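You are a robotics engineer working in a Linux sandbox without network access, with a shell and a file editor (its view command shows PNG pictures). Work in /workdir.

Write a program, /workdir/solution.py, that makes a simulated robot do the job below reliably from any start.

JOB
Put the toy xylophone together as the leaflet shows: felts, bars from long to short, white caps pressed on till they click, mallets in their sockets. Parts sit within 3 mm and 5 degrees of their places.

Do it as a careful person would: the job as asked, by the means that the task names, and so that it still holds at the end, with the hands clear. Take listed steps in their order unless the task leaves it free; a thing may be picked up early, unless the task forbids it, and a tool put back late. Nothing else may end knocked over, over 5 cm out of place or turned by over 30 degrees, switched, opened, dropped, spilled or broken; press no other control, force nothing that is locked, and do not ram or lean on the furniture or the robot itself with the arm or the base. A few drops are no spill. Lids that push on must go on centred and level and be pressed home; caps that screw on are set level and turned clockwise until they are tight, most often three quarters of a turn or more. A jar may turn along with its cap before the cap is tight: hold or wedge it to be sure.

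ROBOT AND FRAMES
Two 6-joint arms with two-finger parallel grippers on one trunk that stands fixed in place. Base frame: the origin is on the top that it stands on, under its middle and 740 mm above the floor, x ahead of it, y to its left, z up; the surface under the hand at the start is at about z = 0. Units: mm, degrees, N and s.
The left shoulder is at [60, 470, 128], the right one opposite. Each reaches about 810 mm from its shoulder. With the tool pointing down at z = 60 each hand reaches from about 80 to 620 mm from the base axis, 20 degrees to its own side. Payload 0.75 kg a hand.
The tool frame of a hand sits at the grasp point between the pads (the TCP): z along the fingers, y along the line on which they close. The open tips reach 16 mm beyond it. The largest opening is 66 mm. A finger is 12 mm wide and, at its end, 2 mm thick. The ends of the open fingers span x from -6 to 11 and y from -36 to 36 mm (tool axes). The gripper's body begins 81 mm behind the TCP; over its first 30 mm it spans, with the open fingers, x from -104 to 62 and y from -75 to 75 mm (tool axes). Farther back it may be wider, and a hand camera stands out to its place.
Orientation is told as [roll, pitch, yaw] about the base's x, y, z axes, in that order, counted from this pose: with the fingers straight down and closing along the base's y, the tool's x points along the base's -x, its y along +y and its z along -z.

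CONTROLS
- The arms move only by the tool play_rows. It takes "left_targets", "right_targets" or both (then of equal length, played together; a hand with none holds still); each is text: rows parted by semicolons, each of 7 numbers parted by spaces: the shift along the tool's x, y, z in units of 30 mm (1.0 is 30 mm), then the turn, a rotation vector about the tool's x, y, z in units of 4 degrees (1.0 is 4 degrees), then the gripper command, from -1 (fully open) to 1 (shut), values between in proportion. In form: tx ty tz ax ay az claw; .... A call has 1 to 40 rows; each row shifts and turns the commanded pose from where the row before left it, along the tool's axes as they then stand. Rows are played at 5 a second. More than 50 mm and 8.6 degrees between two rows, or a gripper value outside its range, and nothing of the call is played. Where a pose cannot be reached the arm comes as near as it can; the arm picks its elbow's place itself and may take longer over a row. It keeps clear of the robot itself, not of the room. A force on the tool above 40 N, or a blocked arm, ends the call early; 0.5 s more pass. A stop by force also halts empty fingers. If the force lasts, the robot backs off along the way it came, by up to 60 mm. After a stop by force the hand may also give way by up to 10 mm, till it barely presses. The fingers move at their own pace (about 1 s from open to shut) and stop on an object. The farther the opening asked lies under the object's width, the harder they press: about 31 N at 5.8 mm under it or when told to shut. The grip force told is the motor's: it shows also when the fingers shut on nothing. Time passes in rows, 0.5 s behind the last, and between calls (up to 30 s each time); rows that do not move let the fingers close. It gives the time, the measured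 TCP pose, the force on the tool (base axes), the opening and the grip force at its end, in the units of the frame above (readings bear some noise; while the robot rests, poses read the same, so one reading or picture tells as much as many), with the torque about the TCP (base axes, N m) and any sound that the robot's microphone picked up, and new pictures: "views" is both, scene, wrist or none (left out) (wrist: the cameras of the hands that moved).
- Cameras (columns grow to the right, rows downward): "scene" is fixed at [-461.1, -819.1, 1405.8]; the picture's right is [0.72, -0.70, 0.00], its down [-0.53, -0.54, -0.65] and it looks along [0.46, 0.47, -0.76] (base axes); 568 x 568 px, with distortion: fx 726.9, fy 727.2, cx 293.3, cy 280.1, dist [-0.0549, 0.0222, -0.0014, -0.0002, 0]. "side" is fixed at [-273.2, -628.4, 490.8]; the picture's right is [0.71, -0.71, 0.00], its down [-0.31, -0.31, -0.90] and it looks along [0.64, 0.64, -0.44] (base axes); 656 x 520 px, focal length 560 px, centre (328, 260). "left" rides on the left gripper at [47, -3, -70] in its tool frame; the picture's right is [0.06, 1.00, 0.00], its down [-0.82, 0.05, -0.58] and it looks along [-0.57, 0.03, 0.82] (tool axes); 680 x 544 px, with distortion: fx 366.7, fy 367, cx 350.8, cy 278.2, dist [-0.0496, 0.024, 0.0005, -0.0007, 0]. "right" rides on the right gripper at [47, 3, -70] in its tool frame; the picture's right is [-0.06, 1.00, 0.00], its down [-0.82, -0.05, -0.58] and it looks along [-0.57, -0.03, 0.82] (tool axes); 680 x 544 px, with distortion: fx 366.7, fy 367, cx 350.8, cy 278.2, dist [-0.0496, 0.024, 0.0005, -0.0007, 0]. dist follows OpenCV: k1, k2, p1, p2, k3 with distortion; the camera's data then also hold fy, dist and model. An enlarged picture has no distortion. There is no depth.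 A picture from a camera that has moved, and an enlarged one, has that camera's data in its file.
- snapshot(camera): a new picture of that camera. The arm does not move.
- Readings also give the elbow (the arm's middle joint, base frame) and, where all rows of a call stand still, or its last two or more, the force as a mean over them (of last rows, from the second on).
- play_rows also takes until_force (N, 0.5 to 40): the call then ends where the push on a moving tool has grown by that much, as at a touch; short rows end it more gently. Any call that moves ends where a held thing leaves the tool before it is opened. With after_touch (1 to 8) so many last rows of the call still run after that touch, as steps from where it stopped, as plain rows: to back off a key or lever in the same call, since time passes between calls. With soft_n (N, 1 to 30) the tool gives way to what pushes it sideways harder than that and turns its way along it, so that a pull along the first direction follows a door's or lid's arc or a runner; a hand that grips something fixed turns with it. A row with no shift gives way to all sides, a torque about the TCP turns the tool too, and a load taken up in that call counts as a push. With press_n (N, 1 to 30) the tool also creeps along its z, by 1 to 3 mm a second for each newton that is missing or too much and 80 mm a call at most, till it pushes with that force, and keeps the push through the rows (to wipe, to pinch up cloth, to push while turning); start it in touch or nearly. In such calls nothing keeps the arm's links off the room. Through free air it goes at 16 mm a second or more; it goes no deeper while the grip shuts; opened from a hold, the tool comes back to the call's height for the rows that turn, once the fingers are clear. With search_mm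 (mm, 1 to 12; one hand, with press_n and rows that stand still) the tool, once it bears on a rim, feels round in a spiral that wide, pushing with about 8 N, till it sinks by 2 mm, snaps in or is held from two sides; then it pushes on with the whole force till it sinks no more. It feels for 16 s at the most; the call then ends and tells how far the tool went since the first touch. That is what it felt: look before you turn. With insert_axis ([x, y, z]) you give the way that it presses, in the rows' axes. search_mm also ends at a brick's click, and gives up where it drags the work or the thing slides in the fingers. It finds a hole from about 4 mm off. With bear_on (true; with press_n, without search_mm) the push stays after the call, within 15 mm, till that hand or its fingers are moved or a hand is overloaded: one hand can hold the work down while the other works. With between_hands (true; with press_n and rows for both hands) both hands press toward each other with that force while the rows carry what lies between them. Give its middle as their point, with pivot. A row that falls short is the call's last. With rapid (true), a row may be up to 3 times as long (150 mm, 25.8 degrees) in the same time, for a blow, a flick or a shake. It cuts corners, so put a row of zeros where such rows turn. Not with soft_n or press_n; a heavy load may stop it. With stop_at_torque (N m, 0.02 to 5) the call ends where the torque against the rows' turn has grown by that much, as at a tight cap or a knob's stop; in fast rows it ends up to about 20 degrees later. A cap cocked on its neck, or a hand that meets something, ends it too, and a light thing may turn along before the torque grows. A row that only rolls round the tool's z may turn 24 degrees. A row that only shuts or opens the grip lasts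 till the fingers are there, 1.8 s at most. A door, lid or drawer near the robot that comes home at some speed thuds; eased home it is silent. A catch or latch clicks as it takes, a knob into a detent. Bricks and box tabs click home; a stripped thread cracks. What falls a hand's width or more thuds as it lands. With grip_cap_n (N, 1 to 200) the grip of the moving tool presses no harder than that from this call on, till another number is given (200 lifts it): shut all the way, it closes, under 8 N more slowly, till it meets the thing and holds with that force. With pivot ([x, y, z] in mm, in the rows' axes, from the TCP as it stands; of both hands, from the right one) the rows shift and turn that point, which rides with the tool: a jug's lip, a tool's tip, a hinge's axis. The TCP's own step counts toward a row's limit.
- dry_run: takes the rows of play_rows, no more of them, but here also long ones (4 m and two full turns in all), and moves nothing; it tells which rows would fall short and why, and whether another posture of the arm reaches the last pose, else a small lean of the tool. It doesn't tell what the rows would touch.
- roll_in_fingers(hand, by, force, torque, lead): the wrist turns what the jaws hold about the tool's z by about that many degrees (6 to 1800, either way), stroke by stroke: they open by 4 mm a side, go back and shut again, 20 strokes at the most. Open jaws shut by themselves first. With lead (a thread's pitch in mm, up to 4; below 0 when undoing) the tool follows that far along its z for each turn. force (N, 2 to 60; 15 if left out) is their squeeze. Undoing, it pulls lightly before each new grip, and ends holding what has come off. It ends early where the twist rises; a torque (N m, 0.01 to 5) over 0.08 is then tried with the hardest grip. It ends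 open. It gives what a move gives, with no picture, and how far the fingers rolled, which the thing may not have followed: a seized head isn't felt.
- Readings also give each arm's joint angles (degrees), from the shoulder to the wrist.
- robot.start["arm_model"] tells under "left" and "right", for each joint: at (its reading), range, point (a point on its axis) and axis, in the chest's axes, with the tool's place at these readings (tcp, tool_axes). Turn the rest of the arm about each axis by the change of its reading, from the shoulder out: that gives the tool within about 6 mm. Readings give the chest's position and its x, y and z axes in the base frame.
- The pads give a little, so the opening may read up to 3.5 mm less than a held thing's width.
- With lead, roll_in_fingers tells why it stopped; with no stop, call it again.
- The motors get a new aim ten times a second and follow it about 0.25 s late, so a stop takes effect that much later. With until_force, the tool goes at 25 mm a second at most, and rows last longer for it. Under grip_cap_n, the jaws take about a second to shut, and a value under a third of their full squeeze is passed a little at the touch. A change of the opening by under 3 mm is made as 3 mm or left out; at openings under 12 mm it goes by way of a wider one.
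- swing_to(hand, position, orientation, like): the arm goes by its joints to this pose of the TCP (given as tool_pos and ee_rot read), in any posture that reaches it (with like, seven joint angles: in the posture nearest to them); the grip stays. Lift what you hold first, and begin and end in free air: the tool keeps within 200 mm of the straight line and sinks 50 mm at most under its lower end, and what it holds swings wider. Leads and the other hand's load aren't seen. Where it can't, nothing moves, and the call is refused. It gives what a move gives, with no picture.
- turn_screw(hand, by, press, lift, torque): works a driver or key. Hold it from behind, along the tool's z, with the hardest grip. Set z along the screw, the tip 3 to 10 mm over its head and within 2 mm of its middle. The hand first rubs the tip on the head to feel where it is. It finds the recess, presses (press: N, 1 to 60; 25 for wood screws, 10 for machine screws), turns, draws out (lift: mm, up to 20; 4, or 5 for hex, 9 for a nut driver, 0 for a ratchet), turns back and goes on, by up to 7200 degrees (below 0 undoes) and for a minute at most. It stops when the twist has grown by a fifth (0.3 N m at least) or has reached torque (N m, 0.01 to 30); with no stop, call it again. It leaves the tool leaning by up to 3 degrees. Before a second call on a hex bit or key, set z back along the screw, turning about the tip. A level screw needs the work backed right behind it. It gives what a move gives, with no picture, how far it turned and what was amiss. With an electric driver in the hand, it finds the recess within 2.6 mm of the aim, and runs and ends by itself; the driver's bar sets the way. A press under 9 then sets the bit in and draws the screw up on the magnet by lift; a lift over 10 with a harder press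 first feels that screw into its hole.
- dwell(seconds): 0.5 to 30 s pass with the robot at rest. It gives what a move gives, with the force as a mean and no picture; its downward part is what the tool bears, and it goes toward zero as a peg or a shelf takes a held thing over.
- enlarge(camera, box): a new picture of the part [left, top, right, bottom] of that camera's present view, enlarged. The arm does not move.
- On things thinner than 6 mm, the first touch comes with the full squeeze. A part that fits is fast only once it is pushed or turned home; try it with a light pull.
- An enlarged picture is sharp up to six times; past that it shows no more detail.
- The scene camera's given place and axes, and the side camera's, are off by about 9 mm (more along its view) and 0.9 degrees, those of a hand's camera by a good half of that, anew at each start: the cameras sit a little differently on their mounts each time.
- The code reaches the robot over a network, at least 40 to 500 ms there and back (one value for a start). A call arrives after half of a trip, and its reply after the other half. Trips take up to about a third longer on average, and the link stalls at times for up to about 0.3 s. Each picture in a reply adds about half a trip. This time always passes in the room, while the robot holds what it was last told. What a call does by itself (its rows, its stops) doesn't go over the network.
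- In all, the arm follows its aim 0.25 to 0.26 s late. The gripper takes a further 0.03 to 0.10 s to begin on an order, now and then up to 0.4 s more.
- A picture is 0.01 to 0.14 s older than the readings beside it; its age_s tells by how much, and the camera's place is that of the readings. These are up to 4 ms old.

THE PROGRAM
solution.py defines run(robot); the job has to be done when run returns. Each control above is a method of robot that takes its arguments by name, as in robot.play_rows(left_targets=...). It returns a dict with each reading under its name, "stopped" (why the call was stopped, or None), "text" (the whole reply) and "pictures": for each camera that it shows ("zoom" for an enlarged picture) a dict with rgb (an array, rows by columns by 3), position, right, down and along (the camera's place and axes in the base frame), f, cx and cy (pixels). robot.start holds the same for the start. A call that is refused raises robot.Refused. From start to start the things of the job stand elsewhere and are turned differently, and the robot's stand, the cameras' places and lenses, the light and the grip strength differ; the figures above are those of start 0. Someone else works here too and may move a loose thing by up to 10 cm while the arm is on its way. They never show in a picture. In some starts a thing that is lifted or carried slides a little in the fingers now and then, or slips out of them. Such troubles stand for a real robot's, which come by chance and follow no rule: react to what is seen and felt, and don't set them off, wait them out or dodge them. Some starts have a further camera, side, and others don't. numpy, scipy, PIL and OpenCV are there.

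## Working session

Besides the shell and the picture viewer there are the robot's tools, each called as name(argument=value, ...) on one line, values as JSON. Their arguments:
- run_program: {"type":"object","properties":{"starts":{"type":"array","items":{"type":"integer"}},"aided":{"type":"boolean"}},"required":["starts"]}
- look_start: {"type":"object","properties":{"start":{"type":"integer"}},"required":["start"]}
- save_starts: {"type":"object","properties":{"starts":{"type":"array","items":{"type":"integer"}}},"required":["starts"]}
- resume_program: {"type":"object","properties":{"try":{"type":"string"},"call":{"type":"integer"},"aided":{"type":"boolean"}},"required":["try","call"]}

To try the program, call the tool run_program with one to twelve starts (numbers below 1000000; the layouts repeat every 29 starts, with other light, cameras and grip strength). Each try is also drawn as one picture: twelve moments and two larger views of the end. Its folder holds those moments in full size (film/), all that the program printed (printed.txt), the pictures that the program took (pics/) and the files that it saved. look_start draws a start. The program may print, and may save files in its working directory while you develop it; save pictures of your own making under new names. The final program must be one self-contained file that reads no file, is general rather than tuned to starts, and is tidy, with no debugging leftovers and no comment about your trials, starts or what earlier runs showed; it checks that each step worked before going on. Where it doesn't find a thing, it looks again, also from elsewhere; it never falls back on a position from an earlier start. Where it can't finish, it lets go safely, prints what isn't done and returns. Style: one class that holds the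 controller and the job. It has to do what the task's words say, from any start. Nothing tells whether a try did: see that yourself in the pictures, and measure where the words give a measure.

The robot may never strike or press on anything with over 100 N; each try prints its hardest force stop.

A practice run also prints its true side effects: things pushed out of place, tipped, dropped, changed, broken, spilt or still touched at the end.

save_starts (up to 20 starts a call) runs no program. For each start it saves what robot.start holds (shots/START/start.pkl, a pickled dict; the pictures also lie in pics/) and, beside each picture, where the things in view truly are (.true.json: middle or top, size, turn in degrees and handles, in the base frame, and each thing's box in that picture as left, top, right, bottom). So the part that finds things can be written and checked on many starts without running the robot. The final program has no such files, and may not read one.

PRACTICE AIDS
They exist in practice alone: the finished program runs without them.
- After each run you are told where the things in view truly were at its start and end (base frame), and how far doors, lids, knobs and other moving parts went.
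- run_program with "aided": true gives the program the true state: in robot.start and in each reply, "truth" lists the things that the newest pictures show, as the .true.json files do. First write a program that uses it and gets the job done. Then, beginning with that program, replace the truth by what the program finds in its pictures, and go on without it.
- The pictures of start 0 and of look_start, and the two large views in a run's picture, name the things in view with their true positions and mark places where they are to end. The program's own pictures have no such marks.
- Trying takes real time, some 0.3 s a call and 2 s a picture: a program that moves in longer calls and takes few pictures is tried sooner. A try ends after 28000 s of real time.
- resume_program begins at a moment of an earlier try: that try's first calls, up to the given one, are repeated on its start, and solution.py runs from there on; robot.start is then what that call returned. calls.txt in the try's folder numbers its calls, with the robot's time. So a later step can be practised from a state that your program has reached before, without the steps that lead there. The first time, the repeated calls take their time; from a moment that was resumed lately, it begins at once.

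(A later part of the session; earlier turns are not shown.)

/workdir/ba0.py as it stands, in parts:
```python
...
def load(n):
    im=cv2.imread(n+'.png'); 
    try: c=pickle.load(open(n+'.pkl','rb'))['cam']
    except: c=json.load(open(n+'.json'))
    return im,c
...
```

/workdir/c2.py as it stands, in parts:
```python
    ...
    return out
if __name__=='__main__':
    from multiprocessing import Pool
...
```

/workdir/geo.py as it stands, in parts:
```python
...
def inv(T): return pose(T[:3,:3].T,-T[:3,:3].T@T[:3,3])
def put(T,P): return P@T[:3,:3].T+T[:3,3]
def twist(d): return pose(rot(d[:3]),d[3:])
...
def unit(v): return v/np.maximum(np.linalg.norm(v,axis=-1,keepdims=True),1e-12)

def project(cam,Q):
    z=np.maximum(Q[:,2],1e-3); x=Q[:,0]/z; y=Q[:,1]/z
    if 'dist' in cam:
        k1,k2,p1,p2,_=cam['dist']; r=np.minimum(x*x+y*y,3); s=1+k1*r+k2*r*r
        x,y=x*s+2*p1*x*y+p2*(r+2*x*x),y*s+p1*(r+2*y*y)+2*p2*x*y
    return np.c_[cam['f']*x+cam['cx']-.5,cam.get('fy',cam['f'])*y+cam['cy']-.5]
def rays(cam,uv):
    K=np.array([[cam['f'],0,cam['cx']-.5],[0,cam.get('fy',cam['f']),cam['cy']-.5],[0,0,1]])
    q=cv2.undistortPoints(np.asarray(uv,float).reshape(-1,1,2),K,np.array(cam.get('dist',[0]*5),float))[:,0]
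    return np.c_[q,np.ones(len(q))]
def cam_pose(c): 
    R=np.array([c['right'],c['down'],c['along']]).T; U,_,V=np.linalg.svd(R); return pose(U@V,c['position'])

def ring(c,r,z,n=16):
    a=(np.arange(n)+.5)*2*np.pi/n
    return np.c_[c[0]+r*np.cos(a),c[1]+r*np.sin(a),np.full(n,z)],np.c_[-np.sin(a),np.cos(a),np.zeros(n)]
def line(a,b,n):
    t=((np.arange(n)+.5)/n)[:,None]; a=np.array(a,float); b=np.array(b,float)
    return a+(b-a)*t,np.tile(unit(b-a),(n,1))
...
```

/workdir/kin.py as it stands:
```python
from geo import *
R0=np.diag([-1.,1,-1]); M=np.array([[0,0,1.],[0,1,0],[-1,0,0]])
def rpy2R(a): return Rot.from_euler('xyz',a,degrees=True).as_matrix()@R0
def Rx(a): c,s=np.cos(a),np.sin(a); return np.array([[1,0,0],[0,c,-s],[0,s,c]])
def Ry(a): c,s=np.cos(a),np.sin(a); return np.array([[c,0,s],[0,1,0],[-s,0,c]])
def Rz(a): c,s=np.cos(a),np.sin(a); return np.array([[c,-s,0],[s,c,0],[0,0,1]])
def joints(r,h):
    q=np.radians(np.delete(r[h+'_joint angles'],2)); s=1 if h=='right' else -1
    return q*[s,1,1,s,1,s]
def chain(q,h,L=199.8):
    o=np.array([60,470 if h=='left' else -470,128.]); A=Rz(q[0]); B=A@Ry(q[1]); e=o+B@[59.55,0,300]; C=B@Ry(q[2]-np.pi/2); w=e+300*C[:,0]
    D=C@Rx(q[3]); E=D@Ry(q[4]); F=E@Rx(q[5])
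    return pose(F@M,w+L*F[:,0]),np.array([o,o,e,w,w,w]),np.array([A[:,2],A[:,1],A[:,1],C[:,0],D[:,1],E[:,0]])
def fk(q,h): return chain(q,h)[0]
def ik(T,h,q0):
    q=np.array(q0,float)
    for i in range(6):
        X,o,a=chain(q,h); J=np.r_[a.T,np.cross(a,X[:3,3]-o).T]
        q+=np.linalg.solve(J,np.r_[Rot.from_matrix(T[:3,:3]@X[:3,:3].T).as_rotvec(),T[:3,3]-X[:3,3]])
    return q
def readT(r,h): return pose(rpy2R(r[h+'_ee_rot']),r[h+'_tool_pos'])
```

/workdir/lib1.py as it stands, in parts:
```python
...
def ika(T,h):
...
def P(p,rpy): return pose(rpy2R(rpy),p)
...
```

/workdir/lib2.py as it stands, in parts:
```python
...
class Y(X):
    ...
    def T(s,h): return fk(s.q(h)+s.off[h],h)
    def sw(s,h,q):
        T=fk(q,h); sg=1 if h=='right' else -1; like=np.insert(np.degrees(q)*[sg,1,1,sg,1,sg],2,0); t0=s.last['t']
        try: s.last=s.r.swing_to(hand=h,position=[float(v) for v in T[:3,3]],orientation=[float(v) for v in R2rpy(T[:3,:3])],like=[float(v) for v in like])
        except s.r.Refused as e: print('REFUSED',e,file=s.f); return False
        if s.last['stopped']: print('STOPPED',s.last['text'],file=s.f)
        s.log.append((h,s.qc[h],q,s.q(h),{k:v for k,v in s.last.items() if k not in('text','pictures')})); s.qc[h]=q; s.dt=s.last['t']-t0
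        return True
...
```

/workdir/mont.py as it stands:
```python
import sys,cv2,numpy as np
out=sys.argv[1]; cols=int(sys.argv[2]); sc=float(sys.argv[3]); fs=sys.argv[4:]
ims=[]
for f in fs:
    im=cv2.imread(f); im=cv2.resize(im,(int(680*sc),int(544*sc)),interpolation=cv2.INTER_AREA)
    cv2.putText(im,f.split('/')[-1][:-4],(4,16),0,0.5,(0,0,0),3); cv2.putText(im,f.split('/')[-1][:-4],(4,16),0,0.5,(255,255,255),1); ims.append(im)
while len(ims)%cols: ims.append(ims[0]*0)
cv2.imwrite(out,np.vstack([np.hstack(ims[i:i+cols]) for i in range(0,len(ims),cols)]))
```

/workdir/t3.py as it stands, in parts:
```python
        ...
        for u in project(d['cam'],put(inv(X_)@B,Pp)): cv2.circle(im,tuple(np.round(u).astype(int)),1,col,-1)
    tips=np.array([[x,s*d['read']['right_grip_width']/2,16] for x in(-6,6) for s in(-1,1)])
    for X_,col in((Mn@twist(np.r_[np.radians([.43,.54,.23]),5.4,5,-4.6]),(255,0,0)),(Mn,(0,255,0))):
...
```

```bash
cd /workdir && head -42 runs/014_start1/out.txt; python -c "
import pickle,numpy as np
np.set_printoptions(precision=2,suppress=True,linewidth=200)
D=pickle.load(open('runs/014_start1/D.pkl','rb'))
for k in range(3):
    E=np.array([e for h,kk,e in D if kk==k]); r=np.hypot(E[...,0],E[...,1]); print(k,len(E),'rms',np.sqrt((r**2).mean(0)),'max',r.max(0),'z',E[...,2].std(0),'ang',E[:,5,3:].std(0))
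"
```

```text
right [320 -70 100] [0 0 0] q [56.98 26.15 77.59  0.00 76.26 56.98]
   xy [ 1.50  1.53  0.95  0.72  0.00  0.56  0.41  0.71  0.63] z [ 1.10  2.10  2.30  1.70  0.50  0.50 -0.40  0.60  0.60] ang [ 0.40 -0.30  0.00]
   xy [ 2.91  1.10  1.10  1.20  1.10  1.00  1.20  1.55  1.47] z [-16.20 -9.80 -6.80 -3.80 -0.80  2.20  5.20  5.40  4.20] ang [-1.10  0.70  0.01]
   xy [ 2.25  0.73  0.66  0.66  0.66  0.96  0.54  0.88  0.55] z [-14.80 -8.90 -6.00 -3.00  0.00  2.00  1.80  3.30  3.20] ang [-1.00  0.60  0.11]
right [330  20 100] [0 0 0] q [61.14 46.86 41.20  0.00 91.94 61.14]
   xy [ 1.49  2.15  0.82  0.82  0.14  0.76  0.73  0.57  0.63] z [-13.30 -15.30 -5.70 -2.50  1.30  4.70  1.40 -0.50 -1.70] ang [-0.70  0.40  0.00]
   xy [ 1.64  1.82  0.79  0.34  0.43  0.39  0.73  0.78  0.66] z [-9.70 -5.60 -2.60 -1.30 -0.70  0.10 -0.60  0.00  1.40] ang [-0.40  0.30  0.00]
   xy [ 0.20  0.75  0.24  0.42  0.55  0.57  0.51  0.45  0.77] z [-1.00  1.70 -1.60  0.20  0.60 -1.40  0.10  2.00 -0.40] ang [ 0.10  0.00 -0.00]
right [ 300 -330   60] [ 0  0 80] q [30.26 -5.17 130.23  0.00 54.94 -49.74]
   xy [ 0.61  1.00  0.50  0.82  0.76  0.51  0.14  0.28  0.54] z [ 3.70  3.00  2.10  1.20  0.70  0.10  0.20  0.00  0.00] ang [ 0.19 -0.64 -0.00]
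   xy [ 4.06  1.49  0.61  1.56  0.69  0.86  0.31  0.26  0.36] z [-8.60 -2.40  0.30  0.70  0.90  0.50 -0.30  0.10  0.00] ang [ 0.12  0.08  0.00]
   xy [ 4.90  2.51  1.47  1.56  1.61  0.70  0.25  0.18  0.49] z [-8.50 -2.20  0.00  1.10  0.30  0.30 -0.30  0.90 -0.50] ang [ 0.12  0.08  0.00]
right [330  20 100] [  0 -25   0] q [69.26 37.04 62.65 -24.48 72.53 75.10]
   xy [ 0.45  0.85  0.45  0.14  0.67  0.36  0.78  0.58  0.83] z [ 1.60  2.20  2.60  0.30  0.80  0.50  0.70 -0.40 -0.40] ang [ 0.09  0.20  0.04]
   xy [ 2.34  0.74  0.56  0.81  0.91  0.62  1.15  1.11  1.02] z [-17.40 -10.90 -7.90 -3.80 -0.80  2.20  5.60  4.30  4.80] ang [-1.00  0.39  0.14]
   xy [ 2.57  2.54  2.31  0.71  0.84  0.56  0.15  0.37  0.38] z [-10.70 -6.70 -3.70 -0.40  2.10  2.40  2.00  1.90  3.80] ang [-0.18 -0.20 -0.38]
right [330 100 100] [  0 -30  65] q [64.59 39.01 60.70  0.27 50.29 -0.53]
   xy [ 1.61  1.43  1.26  0.61  0.40  0.73  0.58  0.51  0.71] z [-1.30 -0.80  1.40  3.60  1.30  0.20  0.90  0.10  0.30] ang [ 0.05 -0.12  0.05]
   xy [ 3.01  2.19  1.86  1.88  0.39  0.53  1.44  1.12  1.10] z [-20.00 -12.70 -7.70 -4.30  0.10  3.50  5.30  4.80  5.60] ang [-0.91  0.42  0.00]
   xy [ 3.04  1.97  1.53  1.05  0.36  0.91  1.60  0.99  0.89] z [-20.60 -13.60 -10.10 -4.60  0.50  3.70  5.20  4.60  5.00] ang [-0.96  0.55 -0.15]
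right [420   0 110] [  0  25 -90] q [46.96 37.53 59.85 18.56 64.99 131.68]
   xy [ 1.20  1.70  2.19  0.61  0.50  0.59  0.76  0.50  0.29] z [-14.60 -12.80 -10.70 -2.20  0.80  4.10  2.80  2.90  3.60] ang [-0.80  0.82  0.07]
   xy [ 0.98  0.84  0.39  0.39  0.45  0.45  0.74  0.57  0.64] z [-13.40 -6.80 -4.80 -1.80 -2.00 -0.40  0.80  3.00  3.40] ang [-0.70  0.46  0.01]
   xy [ 1.34  0.90  0.26  0.65  0.45  0.87  0.37  0.91  0.26] z [-9.40 -2.60 -2.70 -2.20  1.00  0.70  2.60  4.70  2.70] ang [-0.50  0.27  0.23]
right [ 250 -200  100] [  0   0 130] q [54.87 -0.11 115.43  0.00 64.68 -75.13]
   xy [ 0.71  0.85  0.54  0.63  0.61  0.14  0.41  0.28  0.45] z [-0.60  1.20  2.10  2.00  0.80  0.40  0.40  0.40  0.10] ang [ 0.53 -0.47 -0.10]
   xy [ 3.32  1.27  0.84  0.64  0.82  0.92  0.43  0.57  0.43] z [-10.90 -4.60 -1.60  1.00  2.30  1.40  0.80  0.70 -0.10] ang [-0.08 -0.06  0.00]
   xy [ 3.85  1.43  0.89  0.68  0.80  0.58  0.40  0.52  0.35] z [-10.40 -4.20 -1.20  1.80  1.30  1.00  0.50  0.80  0.10] ang [-0.08 -0.06 -0.00]
right [ 330 -130  130] [   0   55 -110] q [41.02 -2.22 130.41 88.88 23.39 73.60]
   xy [ 1.43  1.02  1.20  0.14  0.40  0.50  0.54  0.63  1.06] z [ 4.60  4.30  2.40  0.80 -0.10  0.30  0.40  0.40 -0.20] ang [ 0.17 -0.42  0.01]
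   xy [ 3.39  1.78  1.08  0.53  1.00  0.60  0.34  0.66  0.74] z [-13.20 -4.60 -1.20  0.90  2.70  1.40  1.00 -0.50 -0.20] ang [ 0.32  0.01  0.36]
   xy [ 3.19  0.76  0.72  0.75  0.39  0.20  0.38  0.36  0.63] z [-12.00 -2.80  0.30  1.50  0.60  0.90  0.20 -0.10 -0.30] ang [ 0.15 -0.18  0.04]
left [320  70 100] [0 0 0] q [-56.98 26.15 77.59  0.00 76.26 -56.98]
   xy [ 0.32  0.60  0.36  0.41  0.22  0.86  0.20  0.94  0.10] z [ 1.70  3.60  2.20  1.20 -0.10  0.90 -0.20 -0.20  0.80] ang [-0.50 -0.30 -0.10]
   xy [ 2.95  1.41  0.78  0.78  0.75  1.80  0.64  0.48  0.59] z [-12.20 -5.70 -2.80  0.20  3.00  3.70  0.80  0.10 -0.40] ang [-0.10 -0.10 -0.00]
   xy [ 3.06  1.61  1.53  1.61  0.81  0.80  1.75  2.54  1.19] z [-17.70 -11.20 -8.20 -4.40 -0.40  2.70  5.80  6.40  3.50] ang [ 1.20  0.80 -0.01]
left [330 -20 100] [0 0 0] q [-61.14 46.86 41.20  0.00 91.94 -61.14]
   xy [ 1.04  1.04  1.50  0.71  0.50  1.07  0.30  0.14  0.45] z [-14.80 -14.40 -8.50 -0.60  2.40  1.80 -1.50 -2.30 -0.20] ang [ 1.00  0.50 -0.10]
   xy [ 0.50  0.22  0.58  0.57  0.31  0.28  0.50  0.22  0.45] z [-4.00 -2.80 -1.40  1.80 -1.90  1.20 -0.80  1.30 -0.10] ang [-0.40 -0.20 -0.10]
   xy [ 1.32  0.28  0.25  0.65  0.09  0.39  0.26  0.27  1.00] z [-1.30  2.40 -0.10  2.00 -1.60 -1.50  0.50 -1.20 -1.50] ang [ 0.00  0.00  0.40]
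left [300 330  60] [  0   0 -80] q [-30.26 -5.17 130.23  0.00 54.94 49.74]
   xy [ 0.73  1.12  0.14  0.63  0.36  0.28  0.30  0.41  0.10] z [ 4.00  3.80  1.70  1.10  1.00 -0.30  0.30 -0.30  0.20] ang [-0.32 -0.46 -0.10]
0 16 rms [1.04 1.22 1.19 0.55 0.45 0.67 0.57 0.53 0.56] max [1.61 2.15 2.32 0.82 0.76 1.46 1.24 0.94 1.06] z [7.17 7.3  4.84 1.63 0.64 1.65 1.07 1.04 1.09] ang [0.5  0.45 0.06]
1 16 rms [3.09 1.49 1.12 0.92 0.76 0.87 1.09 0.83 0.72] max [5.14 2.28 1.95 1.88 1.41 1.8  2.3  1.55 1.47] z [4.35 3.55 3.16 2.19 1.57 1.25 2.42 1.97 1.98] ang [0.57 0.27 0.11]
2 16 rms [3.15 1.6  1.24 0.9  0.77 0.84 1.01 1.02 0.65] max [5.01 2.54 2.31 1.61 1.61 1.79 1.84 2.54 1.19] z [5.27 4.52 3.42 2.33 0.86 1.52 2.32 2.28 1.97] ang [0.6  0.28 0.23]
```

```bash
cd /workdir
cat > e11.py <<'E'
def run(robot):
    np.set_printoptions(suppress=True,linewidth=200,formatter={'float':lambda x:'%5.2f'%x})
    x=Y(robot,dict(left=[0]*6,right=[0]*6)); f=x.f; D=[]
    x.sw('left',ika(P([250,330,200],[0,0,0]),'left')); h='right'
    def rows(t,**k):
        a=x.T(h)[:3,3]; t0=x.last['t']; x.last=robot.play_rows(right_targets=t,**k); print('  ',k,x.T(h)[:3,3]-a,'%.1f'%(x.last['t']-t0),x.last['right_force'],file=f)
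    for p,rpy in(((320,-70,130),(0,0,0)),((330,10,130),(0,0,0)),((300,-330,90),(0,0,80)),((330,100,130),(0,-30,65))):
      for mode in range(3):
        p=np.array(p); print(p,rpy,mode,file=f); ax=[float(v) for v in rpy2R(rpy).T@[0,0,-1]]
        for dz in(35,18,12,6,3,0): x.sw(h,ika(P(p+[0,0,dz],rpy),h))
        if mode==0:
            rows('0 0 0 0 0 0 0;0 0 0 0 0 0 0'); rows('0 0 0 0 0 0 -1')
            for i in range(3): rows('0 0 0 0 0 0 -1',press_n=3,insert_axis=ax)
        if mode==1:
            for i in range(3): rows('%f %f %f 0 0 0 -1'%tuple(np.array(ax)*.1))
        if mode==2:
            for i in range(6):
                a=x.T(h)[:3,3]; x.sw(h,ika(P(p+[0,0,-1.5*(i+1)],rpy),h)); print('   sw',x.T(h)[:3,3]-a,file=f)
    print(x.last['text'],file=f)
    f.close()
E
(cat geo.py; grep -v '^from geo' kin.py; cat lib1.py lib2.py e11.py) > solution.py
```

```text
(no output)
```

run_program(starts=[1])

```text
start 1: the program ran to its end; ended at 119 s after 131 calls; force stops 0; side effects: none; picture: runs/015_start1/film.png
truly, at the start (base frame, mm): xylophone frame middle [343.0, 26.0, 28.0], turned -94.0 degrees; felt strip middle [459.0, 27.0, 13.0], turned -89.0 degrees; felt strip middle [507.0, 27.0, 13.0], turned -89.0 degrees; red xylophone bar middle [631.0, -299.0, 5.0], turned -47.0 degrees; orange xylophone bar middle [589.0, 480.0, 5.0], turned -117.0 degrees; yellow xylophone bar middle [159.0, -27.0, 5.0], turned -98.0 degrees; green xylophone bar middle [224.0, 313.0, 5.0], turned 160.0 degrees; teal xylophone bar middle [314.0, 483.0, 5.0], turned -39.0 degrees; blue xylophone bar middle [106.0, -258.0, 5.0], turned -119.0 degrees; purple xylophone bar middle [165.0, 112.0, 5.0], turned -172.0 degrees; pink xylophone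 bar middle [300.0, -326.0, 5.0], turned 86.0 degrees; wooden mallet middle [468.0, -241.0, 15.0], turned 180.0 degrees; wooden mallet middle [512.0, -241.0, 15.0], turned 0.0 degrees; pin cap middle [400.0, 480.0, 7.0], turned -128.0 degrees; pin cap middle [446.0, 202.0, 7.0], turned 172.0 degrees; pin cap middle [223.0, 187.0, 7.0], turned -65.0 degrees
truly, at the end (base frame, mm): xylophone frame middle [343.0, 26.0, 28.0], turned -94.0 degrees; felt strip middle [459.0, 27.0, 13.0], turned -89.0 degrees; felt strip middle [507.0, 27.0, 13.0], turned -89.0 degrees; red xylophone bar middle [631.0, -299.0, 5.0], turned -47.0 degrees; orange xylophone bar middle [589.0, 480.0, 5.0], turned -117.0 degrees; yellow xylophone bar middle [159.0, -27.0, 5.0], turned -98.0 degrees; green xylophone bar middle [224.0, 313.0, 5.0], turned 160.0 degrees; teal xylophone bar middle [314.0, 483.0, 5.0], turned -39.0 degrees; blue xylophone bar middle [106.0, -258.0, 5.0], turned -119.0 degrees; purple xylophone bar middle [165.0, 112.0, 5.0], turned -172.0 degrees; pink xylophone bar middle [300.0, -326.0, 5.0], turned 86.0 degrees; wooden mallet middle [468.0, -241.0, 15.0], turned 180.0 degrees; wooden mallet middle [512.0, -241.0, 15.0], turned 0.0 degrees; pin cap middle [400.0, 480.0, 7.0], turned -128.0 degrees; pin cap middle [446.0, 202.0, 7.0], turned 172.0 degrees; pin cap middle [223.0, 187.0, 7.0], turned -65.0 degrees
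```

```bash
cd /workdir && head -68 runs/015_start1/out.txt | sed "s/'insert_axis'[^}]*//"; tail -3 runs/015_start1/printed.txt | cut -c1-300
```

```text
[320 -70 130] (0, 0, 0) 0
   {} [-0.20 -0.10 -0.50] 1.3 [-1.2, -1.6, 2.5]
   {} [-0.20  0.20 -1.00] 1.2 [-1.0, -0.4, 2.5]
   {'press_n': 3, } [ 0.00 -0.10 -0.10] 0.8 [-0.6, 0.8, 4.1]
   {'press_n': 3, } [-0.20  0.20 -1.00] 0.8 [0.6, 0.9, 4.3]
   {'press_n': 3, } [ 0.00 -0.30 -1.20] 0.8 [0.2, 1.1, 4.7]
[320 -70 130] (0, 0, 0) 1
   {} [ 0.20 -0.30 -2.20] 0.8 [0.1, 1.4, 4.2]
   {} [-0.60 -0.40 -3.50] 0.8 [0.0, 1.7, 3.4]
   {} [ 0.20  0.40 -2.50] 0.8 [-0.6, -0.2, 2.3]
[320 -70 130] (0, 0, 0) 2
   sw [-0.10 -0.10 -1.20]
   sw [-0.10 -0.20 -1.60]
   sw [-0.10 -0.30 -0.90]
   sw [-0.10  0.10 -1.80]
   sw [-0.00 -0.00 -0.90]
   sw [ 0.10  0.10 -0.50]
[330  10 130] (0, 0, 0) 0
   {} [-0.10 -0.20 -0.40] 1.4 [13.3, 22.9, 2.2]
   {} [ 0.50  0.50  0.00] 2.0 [5.3, 10.1, 3.1]
   {'press_n': 3, } [-0.10 -0.50 -11.90] 0.8 [12.1, 22.2, 1.7]
   {'press_n': 3, } [-0.60 -0.80 -1.10] 0.8 [12.6, 21.9, 1.2]
   {'press_n': 3, } [ 0.20  0.40 -0.10] 0.8 [11.5, 21.1, 1.3]
[330  10 130] (0, 0, 0) 1
   {} [ 0.30  0.80 -0.10] 0.8 [11.3, 19.4, 2.9]
   {} [-0.00 -0.60 -4.40] 0.8 [11.8, 20.3, 2.6]
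   {} [ 0.00  0.70 -1.80] 0.8 [10.8, 19.0, 2.4]
[330  10 130] (0, 0, 0) 2
   sw [ 0.00  0.00 -2.40]
   sw [-0.00 -0.30 -1.50]
   sw [-0.30 -0.30 -1.30]
   sw [ 0.30  0.40  0.00]
   sw [-0.40 -0.40 -2.60]
   sw [ 0.20  0.60 -1.10]
[ 300 -330   90] (0, 0, 80) 0
   {} [-0.40 -0.50 -0.50] 1.4 [1.4, 1.1, 3.3]
   {} [ 0.60 -0.80 -0.00] 1.2 [0.0, -0.3, 3.0]
   {'press_n': 3, } [ 0.00  0.80 -0.90] 0.8 [-0.8, 1.3, 4.9]
   {'press_n': 3, } [-0.10 -0.30 -0.80] 0.8 [-0.7, 0.5, 4.0]
   {'press_n': 3, } [ 0.30  0.50 -1.10] 0.8 [-0.2, -0.2, 4.2]
[ 300 -330   90] (0, 0, 80) 1
   {} [-0.10 -0.10 -3.50] 0.8 [1.5, 1.1, 3.7]
   {} [-0.40 -0.40 -3.30] 0.8 [-0.4, 0.6, 5.0]
   {} [-0.90 -0.50 -2.60] 0.9 [1.3, 2.1, 4.1]
[ 300 -330   90] (0, 0, 80) 2
   sw [ 0.30  0.10 -1.80]
   sw [-0.60 -0.30 -1.40]
   sw [ 0.20  0.00 -1.70]
   sw [ 0.20  0.00 -1.10]
   sw [-0.10  0.20 -1.40]
   sw [ 0.00 -0.10 -1.90]
[330 100 130] (0, -30, 65) 0
   {} [-0.20  0.20 -0.10] 1.4 [-1.5, -0.8, 3.1]
   {} [-0.20 -0.00  0.00] 1.2 [-0.8, -0.9, 3.9]
   {'press_n': 3, } [ 0.20  0.40 -0.70] 0.8 [-0.1, 1.1, 3.9]
   {'press_n': 3, } [-0.20 -0.30 -2.30] 0.7 [0.7, 3.1, 3.7]
   {'press_n': 3, } [-0.20 -0.20 -2.00] 1.0 [0.6, 2.7, 4.7]
[330 100 130] (0, -30, 65) 1
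   {} [-0.00  0.20 -2.10] 0.8 [0.9, 1.3, 3.2]
   {} [-0.20 -0.20 -3.80] 0.8 [1.1, 2.1, 4.5]
   {} [-0.10 -0.30 -3.10] 0.8 [1.4, 2.1, 4.7]
[330 100 130] (0, -30, 65) 2
   sw [ 0.20  0.40 -0.40]
   sw [-0.30 -0.40 -2.50]
   sw [ 0.20  0.40  0.20]
   sw [ 0.00 -0.70 -2.50]
   sw [ 0.20  0.30 -0.10]
   sw [ 0.10  0.20  0.10]
```

```bash
cd /workdir && ls runs/004_start0 runs/005_start0 | tr '\n' ' '; python - <<'E'
import json,glob,collections,numpy as np
S=collections.defaultdict(set)
for s in range(29):
    for f in glob.glob(f'shots/{s}/pics/*.true.json'):
        for t in json.load(open(f))['things']: S[t['name']].add((tuple(t['size']),tuple(t['foot_top_z'])))
for k,v in S.items(): print(k,v)
E
python mont.py v/m.png 6 0.42 $(for i in 0 2 3 5 7 8 10 12 14 16 18 20 22 24 26 27 28 9; do ls shots/$i/pics/*scene.png; done)
```

```text
runs/004_start0: calls.txt f0.pkl f0.png f1.pkl f1.png f2.pkl f2.png f2z.pkl f2z.png f3.pkl f3.png f4.pkl f4.png film film.png log.pkl pics printed.txt solution.py  runs/005_start0: calls.txt film film.png g0.pkl g0.png g1.pkl g1.png g1z.pkl g1z.png g2.pkl g2.png g3.pkl g3.png g3z.pkl g3z.png g4.pkl g4.png g5.pkl g5.png g5z.pkl g5z.png g6.pkl g6.png g6z.pkl g6z.png g7.pkl g7.png g7z.pkl g7z.png g8.pkl g8.png g9.pkl g9.png log.pkl pics printed.txt solution.py xylophone frame {((348.0, 131.0, 55.0), (0.0, 55.0))}
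felt strip {((292.0, 16.0, 5.0), (10.0, 15.0))}
red xylophone bar {((170.0, 24.0, 10.0), (0.0, 10.0))}
orange xylophone bar {((160.0, 24.0, 10.0), (0.0, 10.0))}
yellow xylophone bar {((151.0, 24.0, 10.0), (0.0, 10.0))}
green xylophone bar {((147.0, 24.0, 10.0), (0.0, 10.0))}
teal xylophone bar {((139.0, 24.0, 10.0), (0.0, 10.0))}
blue xylophone bar {((131.0, 24.0, 10.0), (0.0, 10.0))}
purple xylophone bar {((124.0, 24.0, 10.0), (0.0, 10.0))}
pink xylophone bar {((120.0, 24.0, 10.0), (0.0, 10.0))}
wooden mallet {((22.0, 22.0, 152.0), (2.0, 28.0))}
pin cap {((14.0, 14.0, 14.0), (0.0, 14.0))}
```

View /workdir/v/m.png

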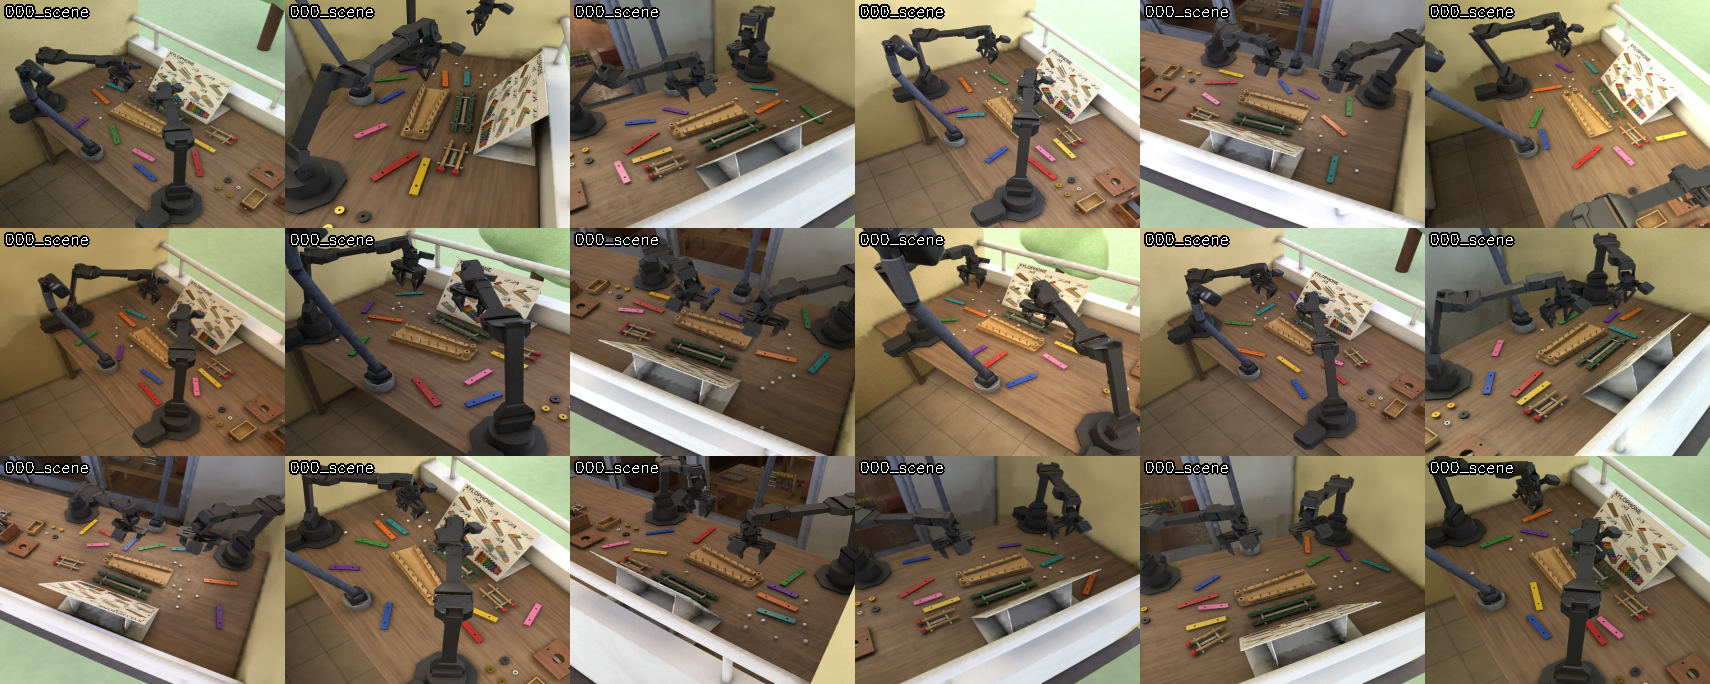

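```bash
cd /workdir && python mont.py v/m.png 5 0.5 runs/005_start0/g{0,1,1z,2,3,3z,4,5,5z,6,6z,7,7z,8,9}.png
```

```text
(no output)
```

View /workdir/v/m.png

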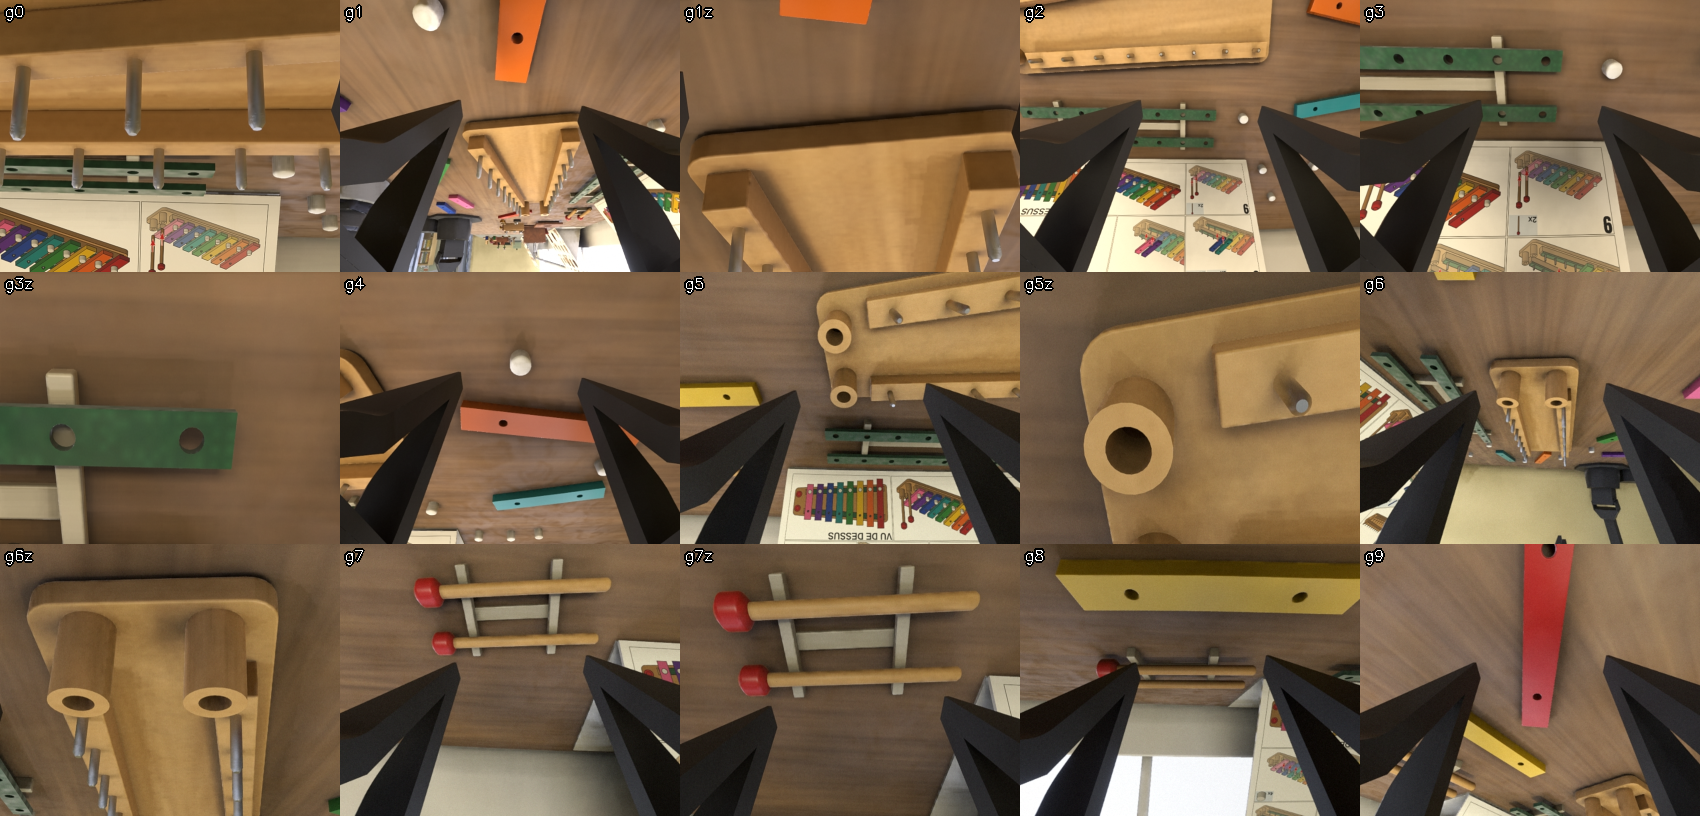

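```bash
cd /workdir && cat > t4.py <<'E'
from kin import *
import pickle
exec(open('lib1.py').read())
OFF=dict(left=[-.04,.05,-.07,-.25,.11,-2.65],right=[1.46,-.06,.06,-1.04,-2.65,.06]); MT=dict(left=np.r_[np.radians([-.11,-.17,-.24]),.3,6.4,-7.4],right=np.r_[np.radians([.43,.54,.23]),5.4,5,-4.6])
def load(n):
    d=pickle.load(open(f'runs/008_start1/{n}.pkl','rb')); im=cv2.imread(f'runs/008_start1/{n}.png'); h=d['hand']
    R=readT(d['read'],h); C=cam_pose(d['cam']); Mn=inv(R)@C@twist(MT[h]); T={k:fk(ika(readT(d['read'],k),k)+np.radians(OFF[k]),k) for k in OFF}
    return d,im,Mn,T
if __name__=='__main__':
  ims=[]
  for n,ax in(('G0',0),('G1',1)):
    d,im,Mn,T=load(n); S=3
    a,z=np.meshgrid(np.arange(-130,130,1/S),np.arange(-250,30,1/S)); Pp=np.zeros((a.size,3)); Pp[:,ax]=a.ravel(); Pp[:,2]=z.ravel()
    X_=inv(T['right']@Mn)@T['left']; print(inv(X_)[:3,3])
    uv=project(d['cam'],put(X_,Pp)).astype(np.float32).reshape(a.shape+(2,)); o=cv2.remap(im,uv[...,0],uv[...,1],cv2.INTER_CUBIC); o=(255*(o/255.)**.6).astype(np.uint8)
    for v in range(-120,130,20): cv2.line(o,((v+130)*S,0),((v+130)*S,999),(255,0,0) if v else (0,0,255),1); cv2.putText(o,str(v),((v+130)*S+2,12),0,.4,(0,0,255))
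    for v in range(-240,30,20): cv2.line(o,(0,(v+250)*S),(999,(v+250)*S),(255,0,0) if v else (0,0,255),1); cv2.putText(o,str(v),(2,(v+250)*S-2),0,.4,(0,0,255))
    ims.append(o)
  cv2.imwrite('v/m.png',np.hstack(ims))
E
python t4.py
```

```text
[  76.11018618 -426.10050786  -57.98735715]
[-427.05208745  -78.92617217  -61.32104969]
```

View /workdir/v/m.png

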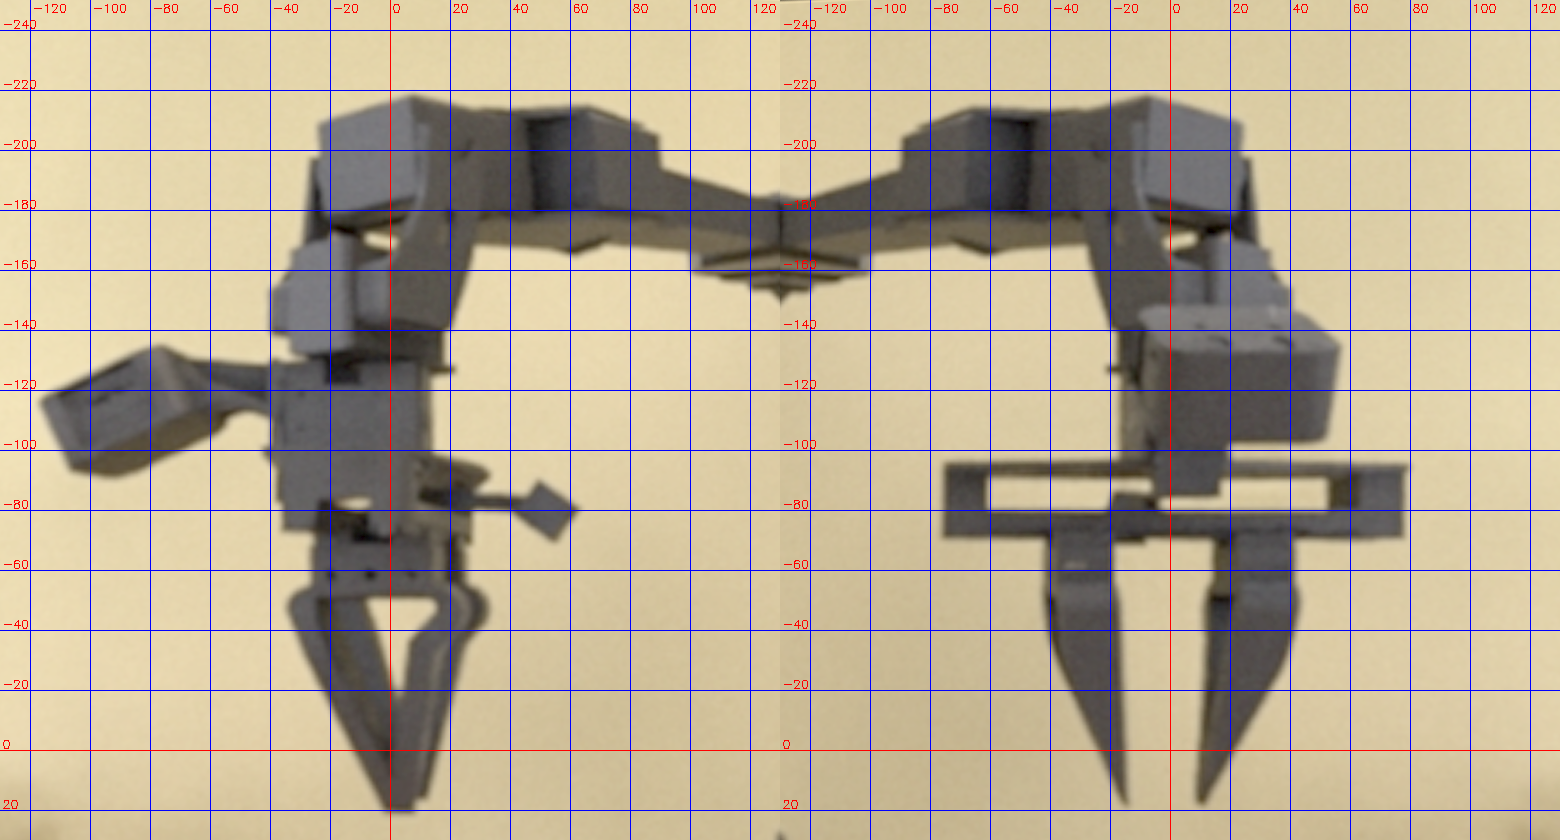

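```bash
cd /workdir && cat > t5.py <<'E'
from t4 import *
sec=[(16.5,-2,8.5,0,2),(-25,-22,21,1.5,22),(-45,-30,29,3,27),(-60,-26,26,3,28)]
ims=[]
for n in('L66','L28','L0','R45','R14','R0'):
    d,im,Mn,T=load(n); w=d['read'][d['hand']+'_grip_width']; im=(255*(im/255.)**.6).astype(np.uint8)
    for s in(-1,1):
        V=np.array([[x,s*(w/2+y),z] for z,x0,x1,y0,y1 in sec for x in(x0,x1) for y in(y0,y1)])
        Q=put(inv(Mn),V); cam={k:v for k,v in d['cam'].items() if k!='dist'}; hull=cv2.convexHull(project(cam,Q).astype(np.float32),returnPoints=False)[:,0]
        for a,b in zip(hull,np.roll(hull,1)):
            L=line(Q[a],Q[b],60)[0]; L=L[np.hypot(L[:,0],L[:,1])<1.4*L[:,2]]
            for u in project(d['cam'],L): cv2.circle(im,tuple(np.round(u).astype(int)),1,(0,255,0),-1)
    ims.append(cv2.resize(im,None,fx=.8,fy=.8))
cv2.imwrite('v/m.png',np.vstack([np.hstack(ims[:3]),np.hstack(ims[3:])]))
E
python t5.py
```

```text
(no output)
```

View /workdir/v/m.png

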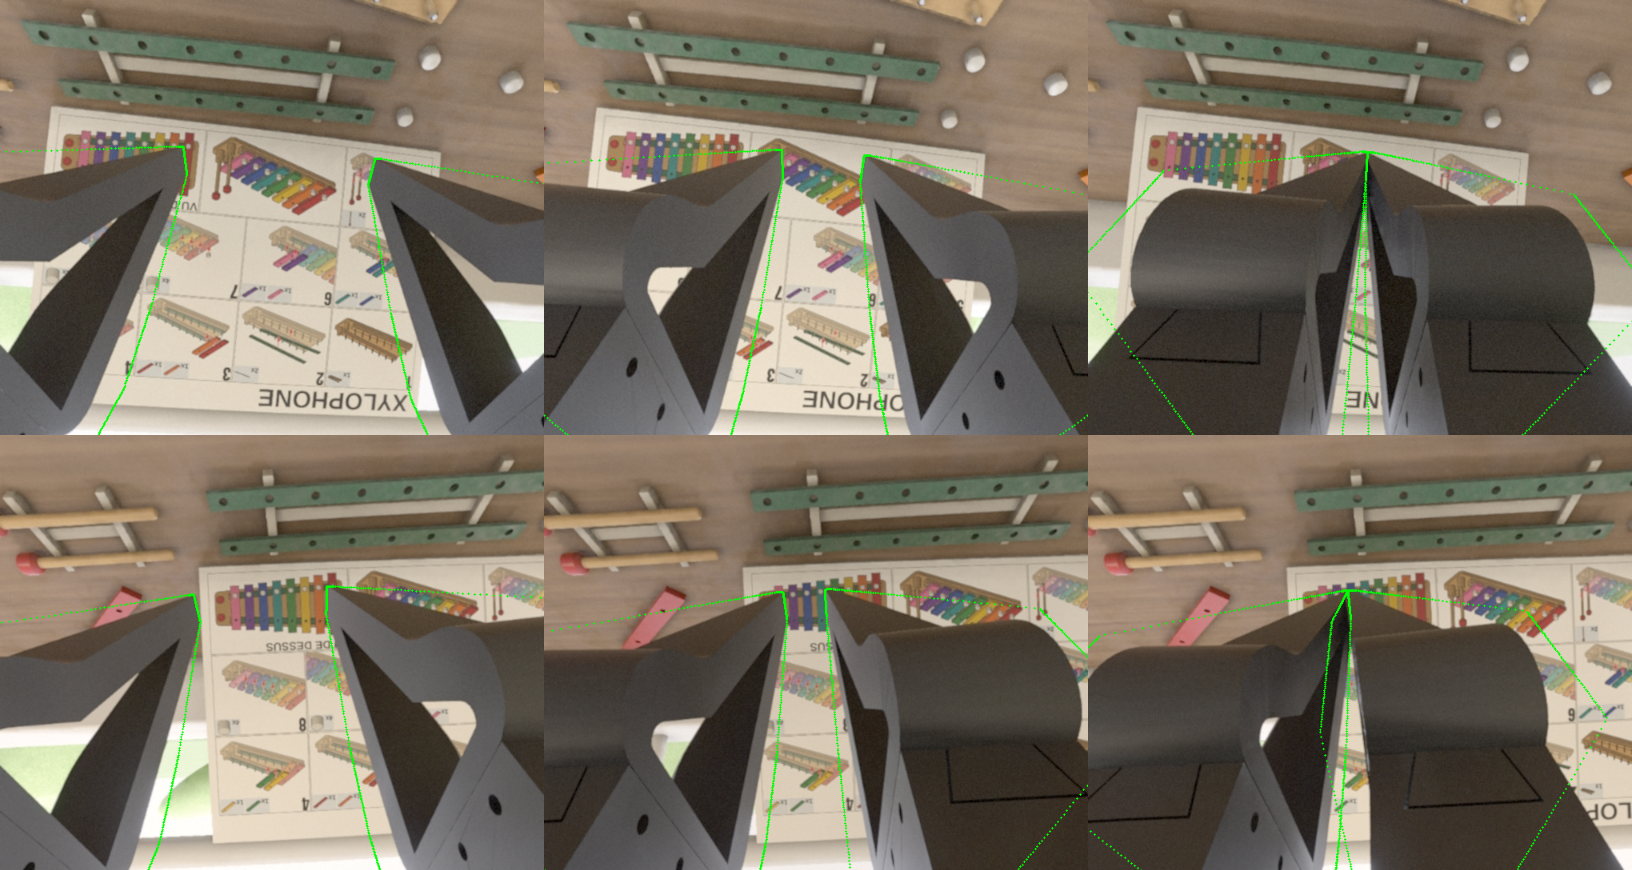

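```bash
cd /workdir && cat > t6.py <<'E'
from t4 import *
def ray(n,uv):
    d,im,Mn,T=load(n); C=T[d['hand']]@Mn; return C[:3,3],unit(C[:3,:3]@rays(d['cam'],[uv])[0])
def tri(*obs):
    A=0;b=0
    for o in obs: p,v=ray(*o); Pm=np.eye(3)-np.outer(v,v); A=A+Pm; b=b+Pm@p
    x=np.linalg.solve(A,b); return x.round(1),[np.linalg.norm(np.cross(x-ray(*o)[0],ray(*o)[1])).round(1) for o in obs]
print(tri(('lf',(359,201)),('R45',(250,166)),('L45',(66,134))))
print(tri(('lf',(247,477)),('R45',(265,510))))
for n,uv in(('L45',(550,191)),('lf',(253,253)),('lf',(100,190)),('trunk',(140,345)),('trunk',(450,300))):
    p,v=ray(n,uv); print(n,(p-v*p[2]/v[2]).round(1))
# trunk in scene picture
import json
d=pickle.load(open('shots/1/start.pkl','rb')); print(d.keys())
ims=[]
for s in(0,5,10,12):
    c=pickle.load(open(f'shots/{s}/start.pkl','rb'))['pictures']['scene']; im=cv2.resize(c['rgb'][:,:,::-1],None,fx=1.4,fy=1.4); C=cam_pose(c)
    Pp=np.concatenate([ring((0,0),50,0,30)[0],ring((0,0),50,30,30)[0],line([0,0,0],[0,0,500],50)[0],ring((60,-470),100,0,40)[0],ring((60,470),100,0,40)[0]])
    for u in project(c,put(inv(C),Pp)): cv2.circle(im,tuple(np.round(u*1.4).astype(int)),1,(0,255,0),-1)
    ims.append(im[100:700])
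cv2.imwrite('v/m.png',np.vstack([np.hstack(ims[:2]),np.hstack(ims[2:])]))
E
python t6.py
```

```text
(array([ 538.4, -142.2,    9.3]), [np.float64(1.8), np.float64(4.6), np.float64(3.5)])
(array([ 691.1, -140.7,  263.4]), [np.float64(2.0), np.float64(2.0)])
L45 [551.9 273.7   0. ]
lf [ 721.1 -144.1    0. ]
lf [ 726.  -325.5    0. ]
trunk [326.7 699.    0. ]
trunk [-127.8  202.4    0. ]
dict_keys(['stopped', 'text', 't', 'left_tool_pos', 'left_ee_rot', 'left_force', 'left_wrist_torque', 'left_grip_width', 'left_gripper_force', 'left_joint angles', 'left_elbow', 'right_tool_pos', 'right_ee_rot', 'right_force', 'right_wrist_torque', 'right_grip_width', 'right_gripper_force', 'right_joint angles', 'right_elbow', 'chest position', 'chest axes', 'pictures', 'arm_model'])
```

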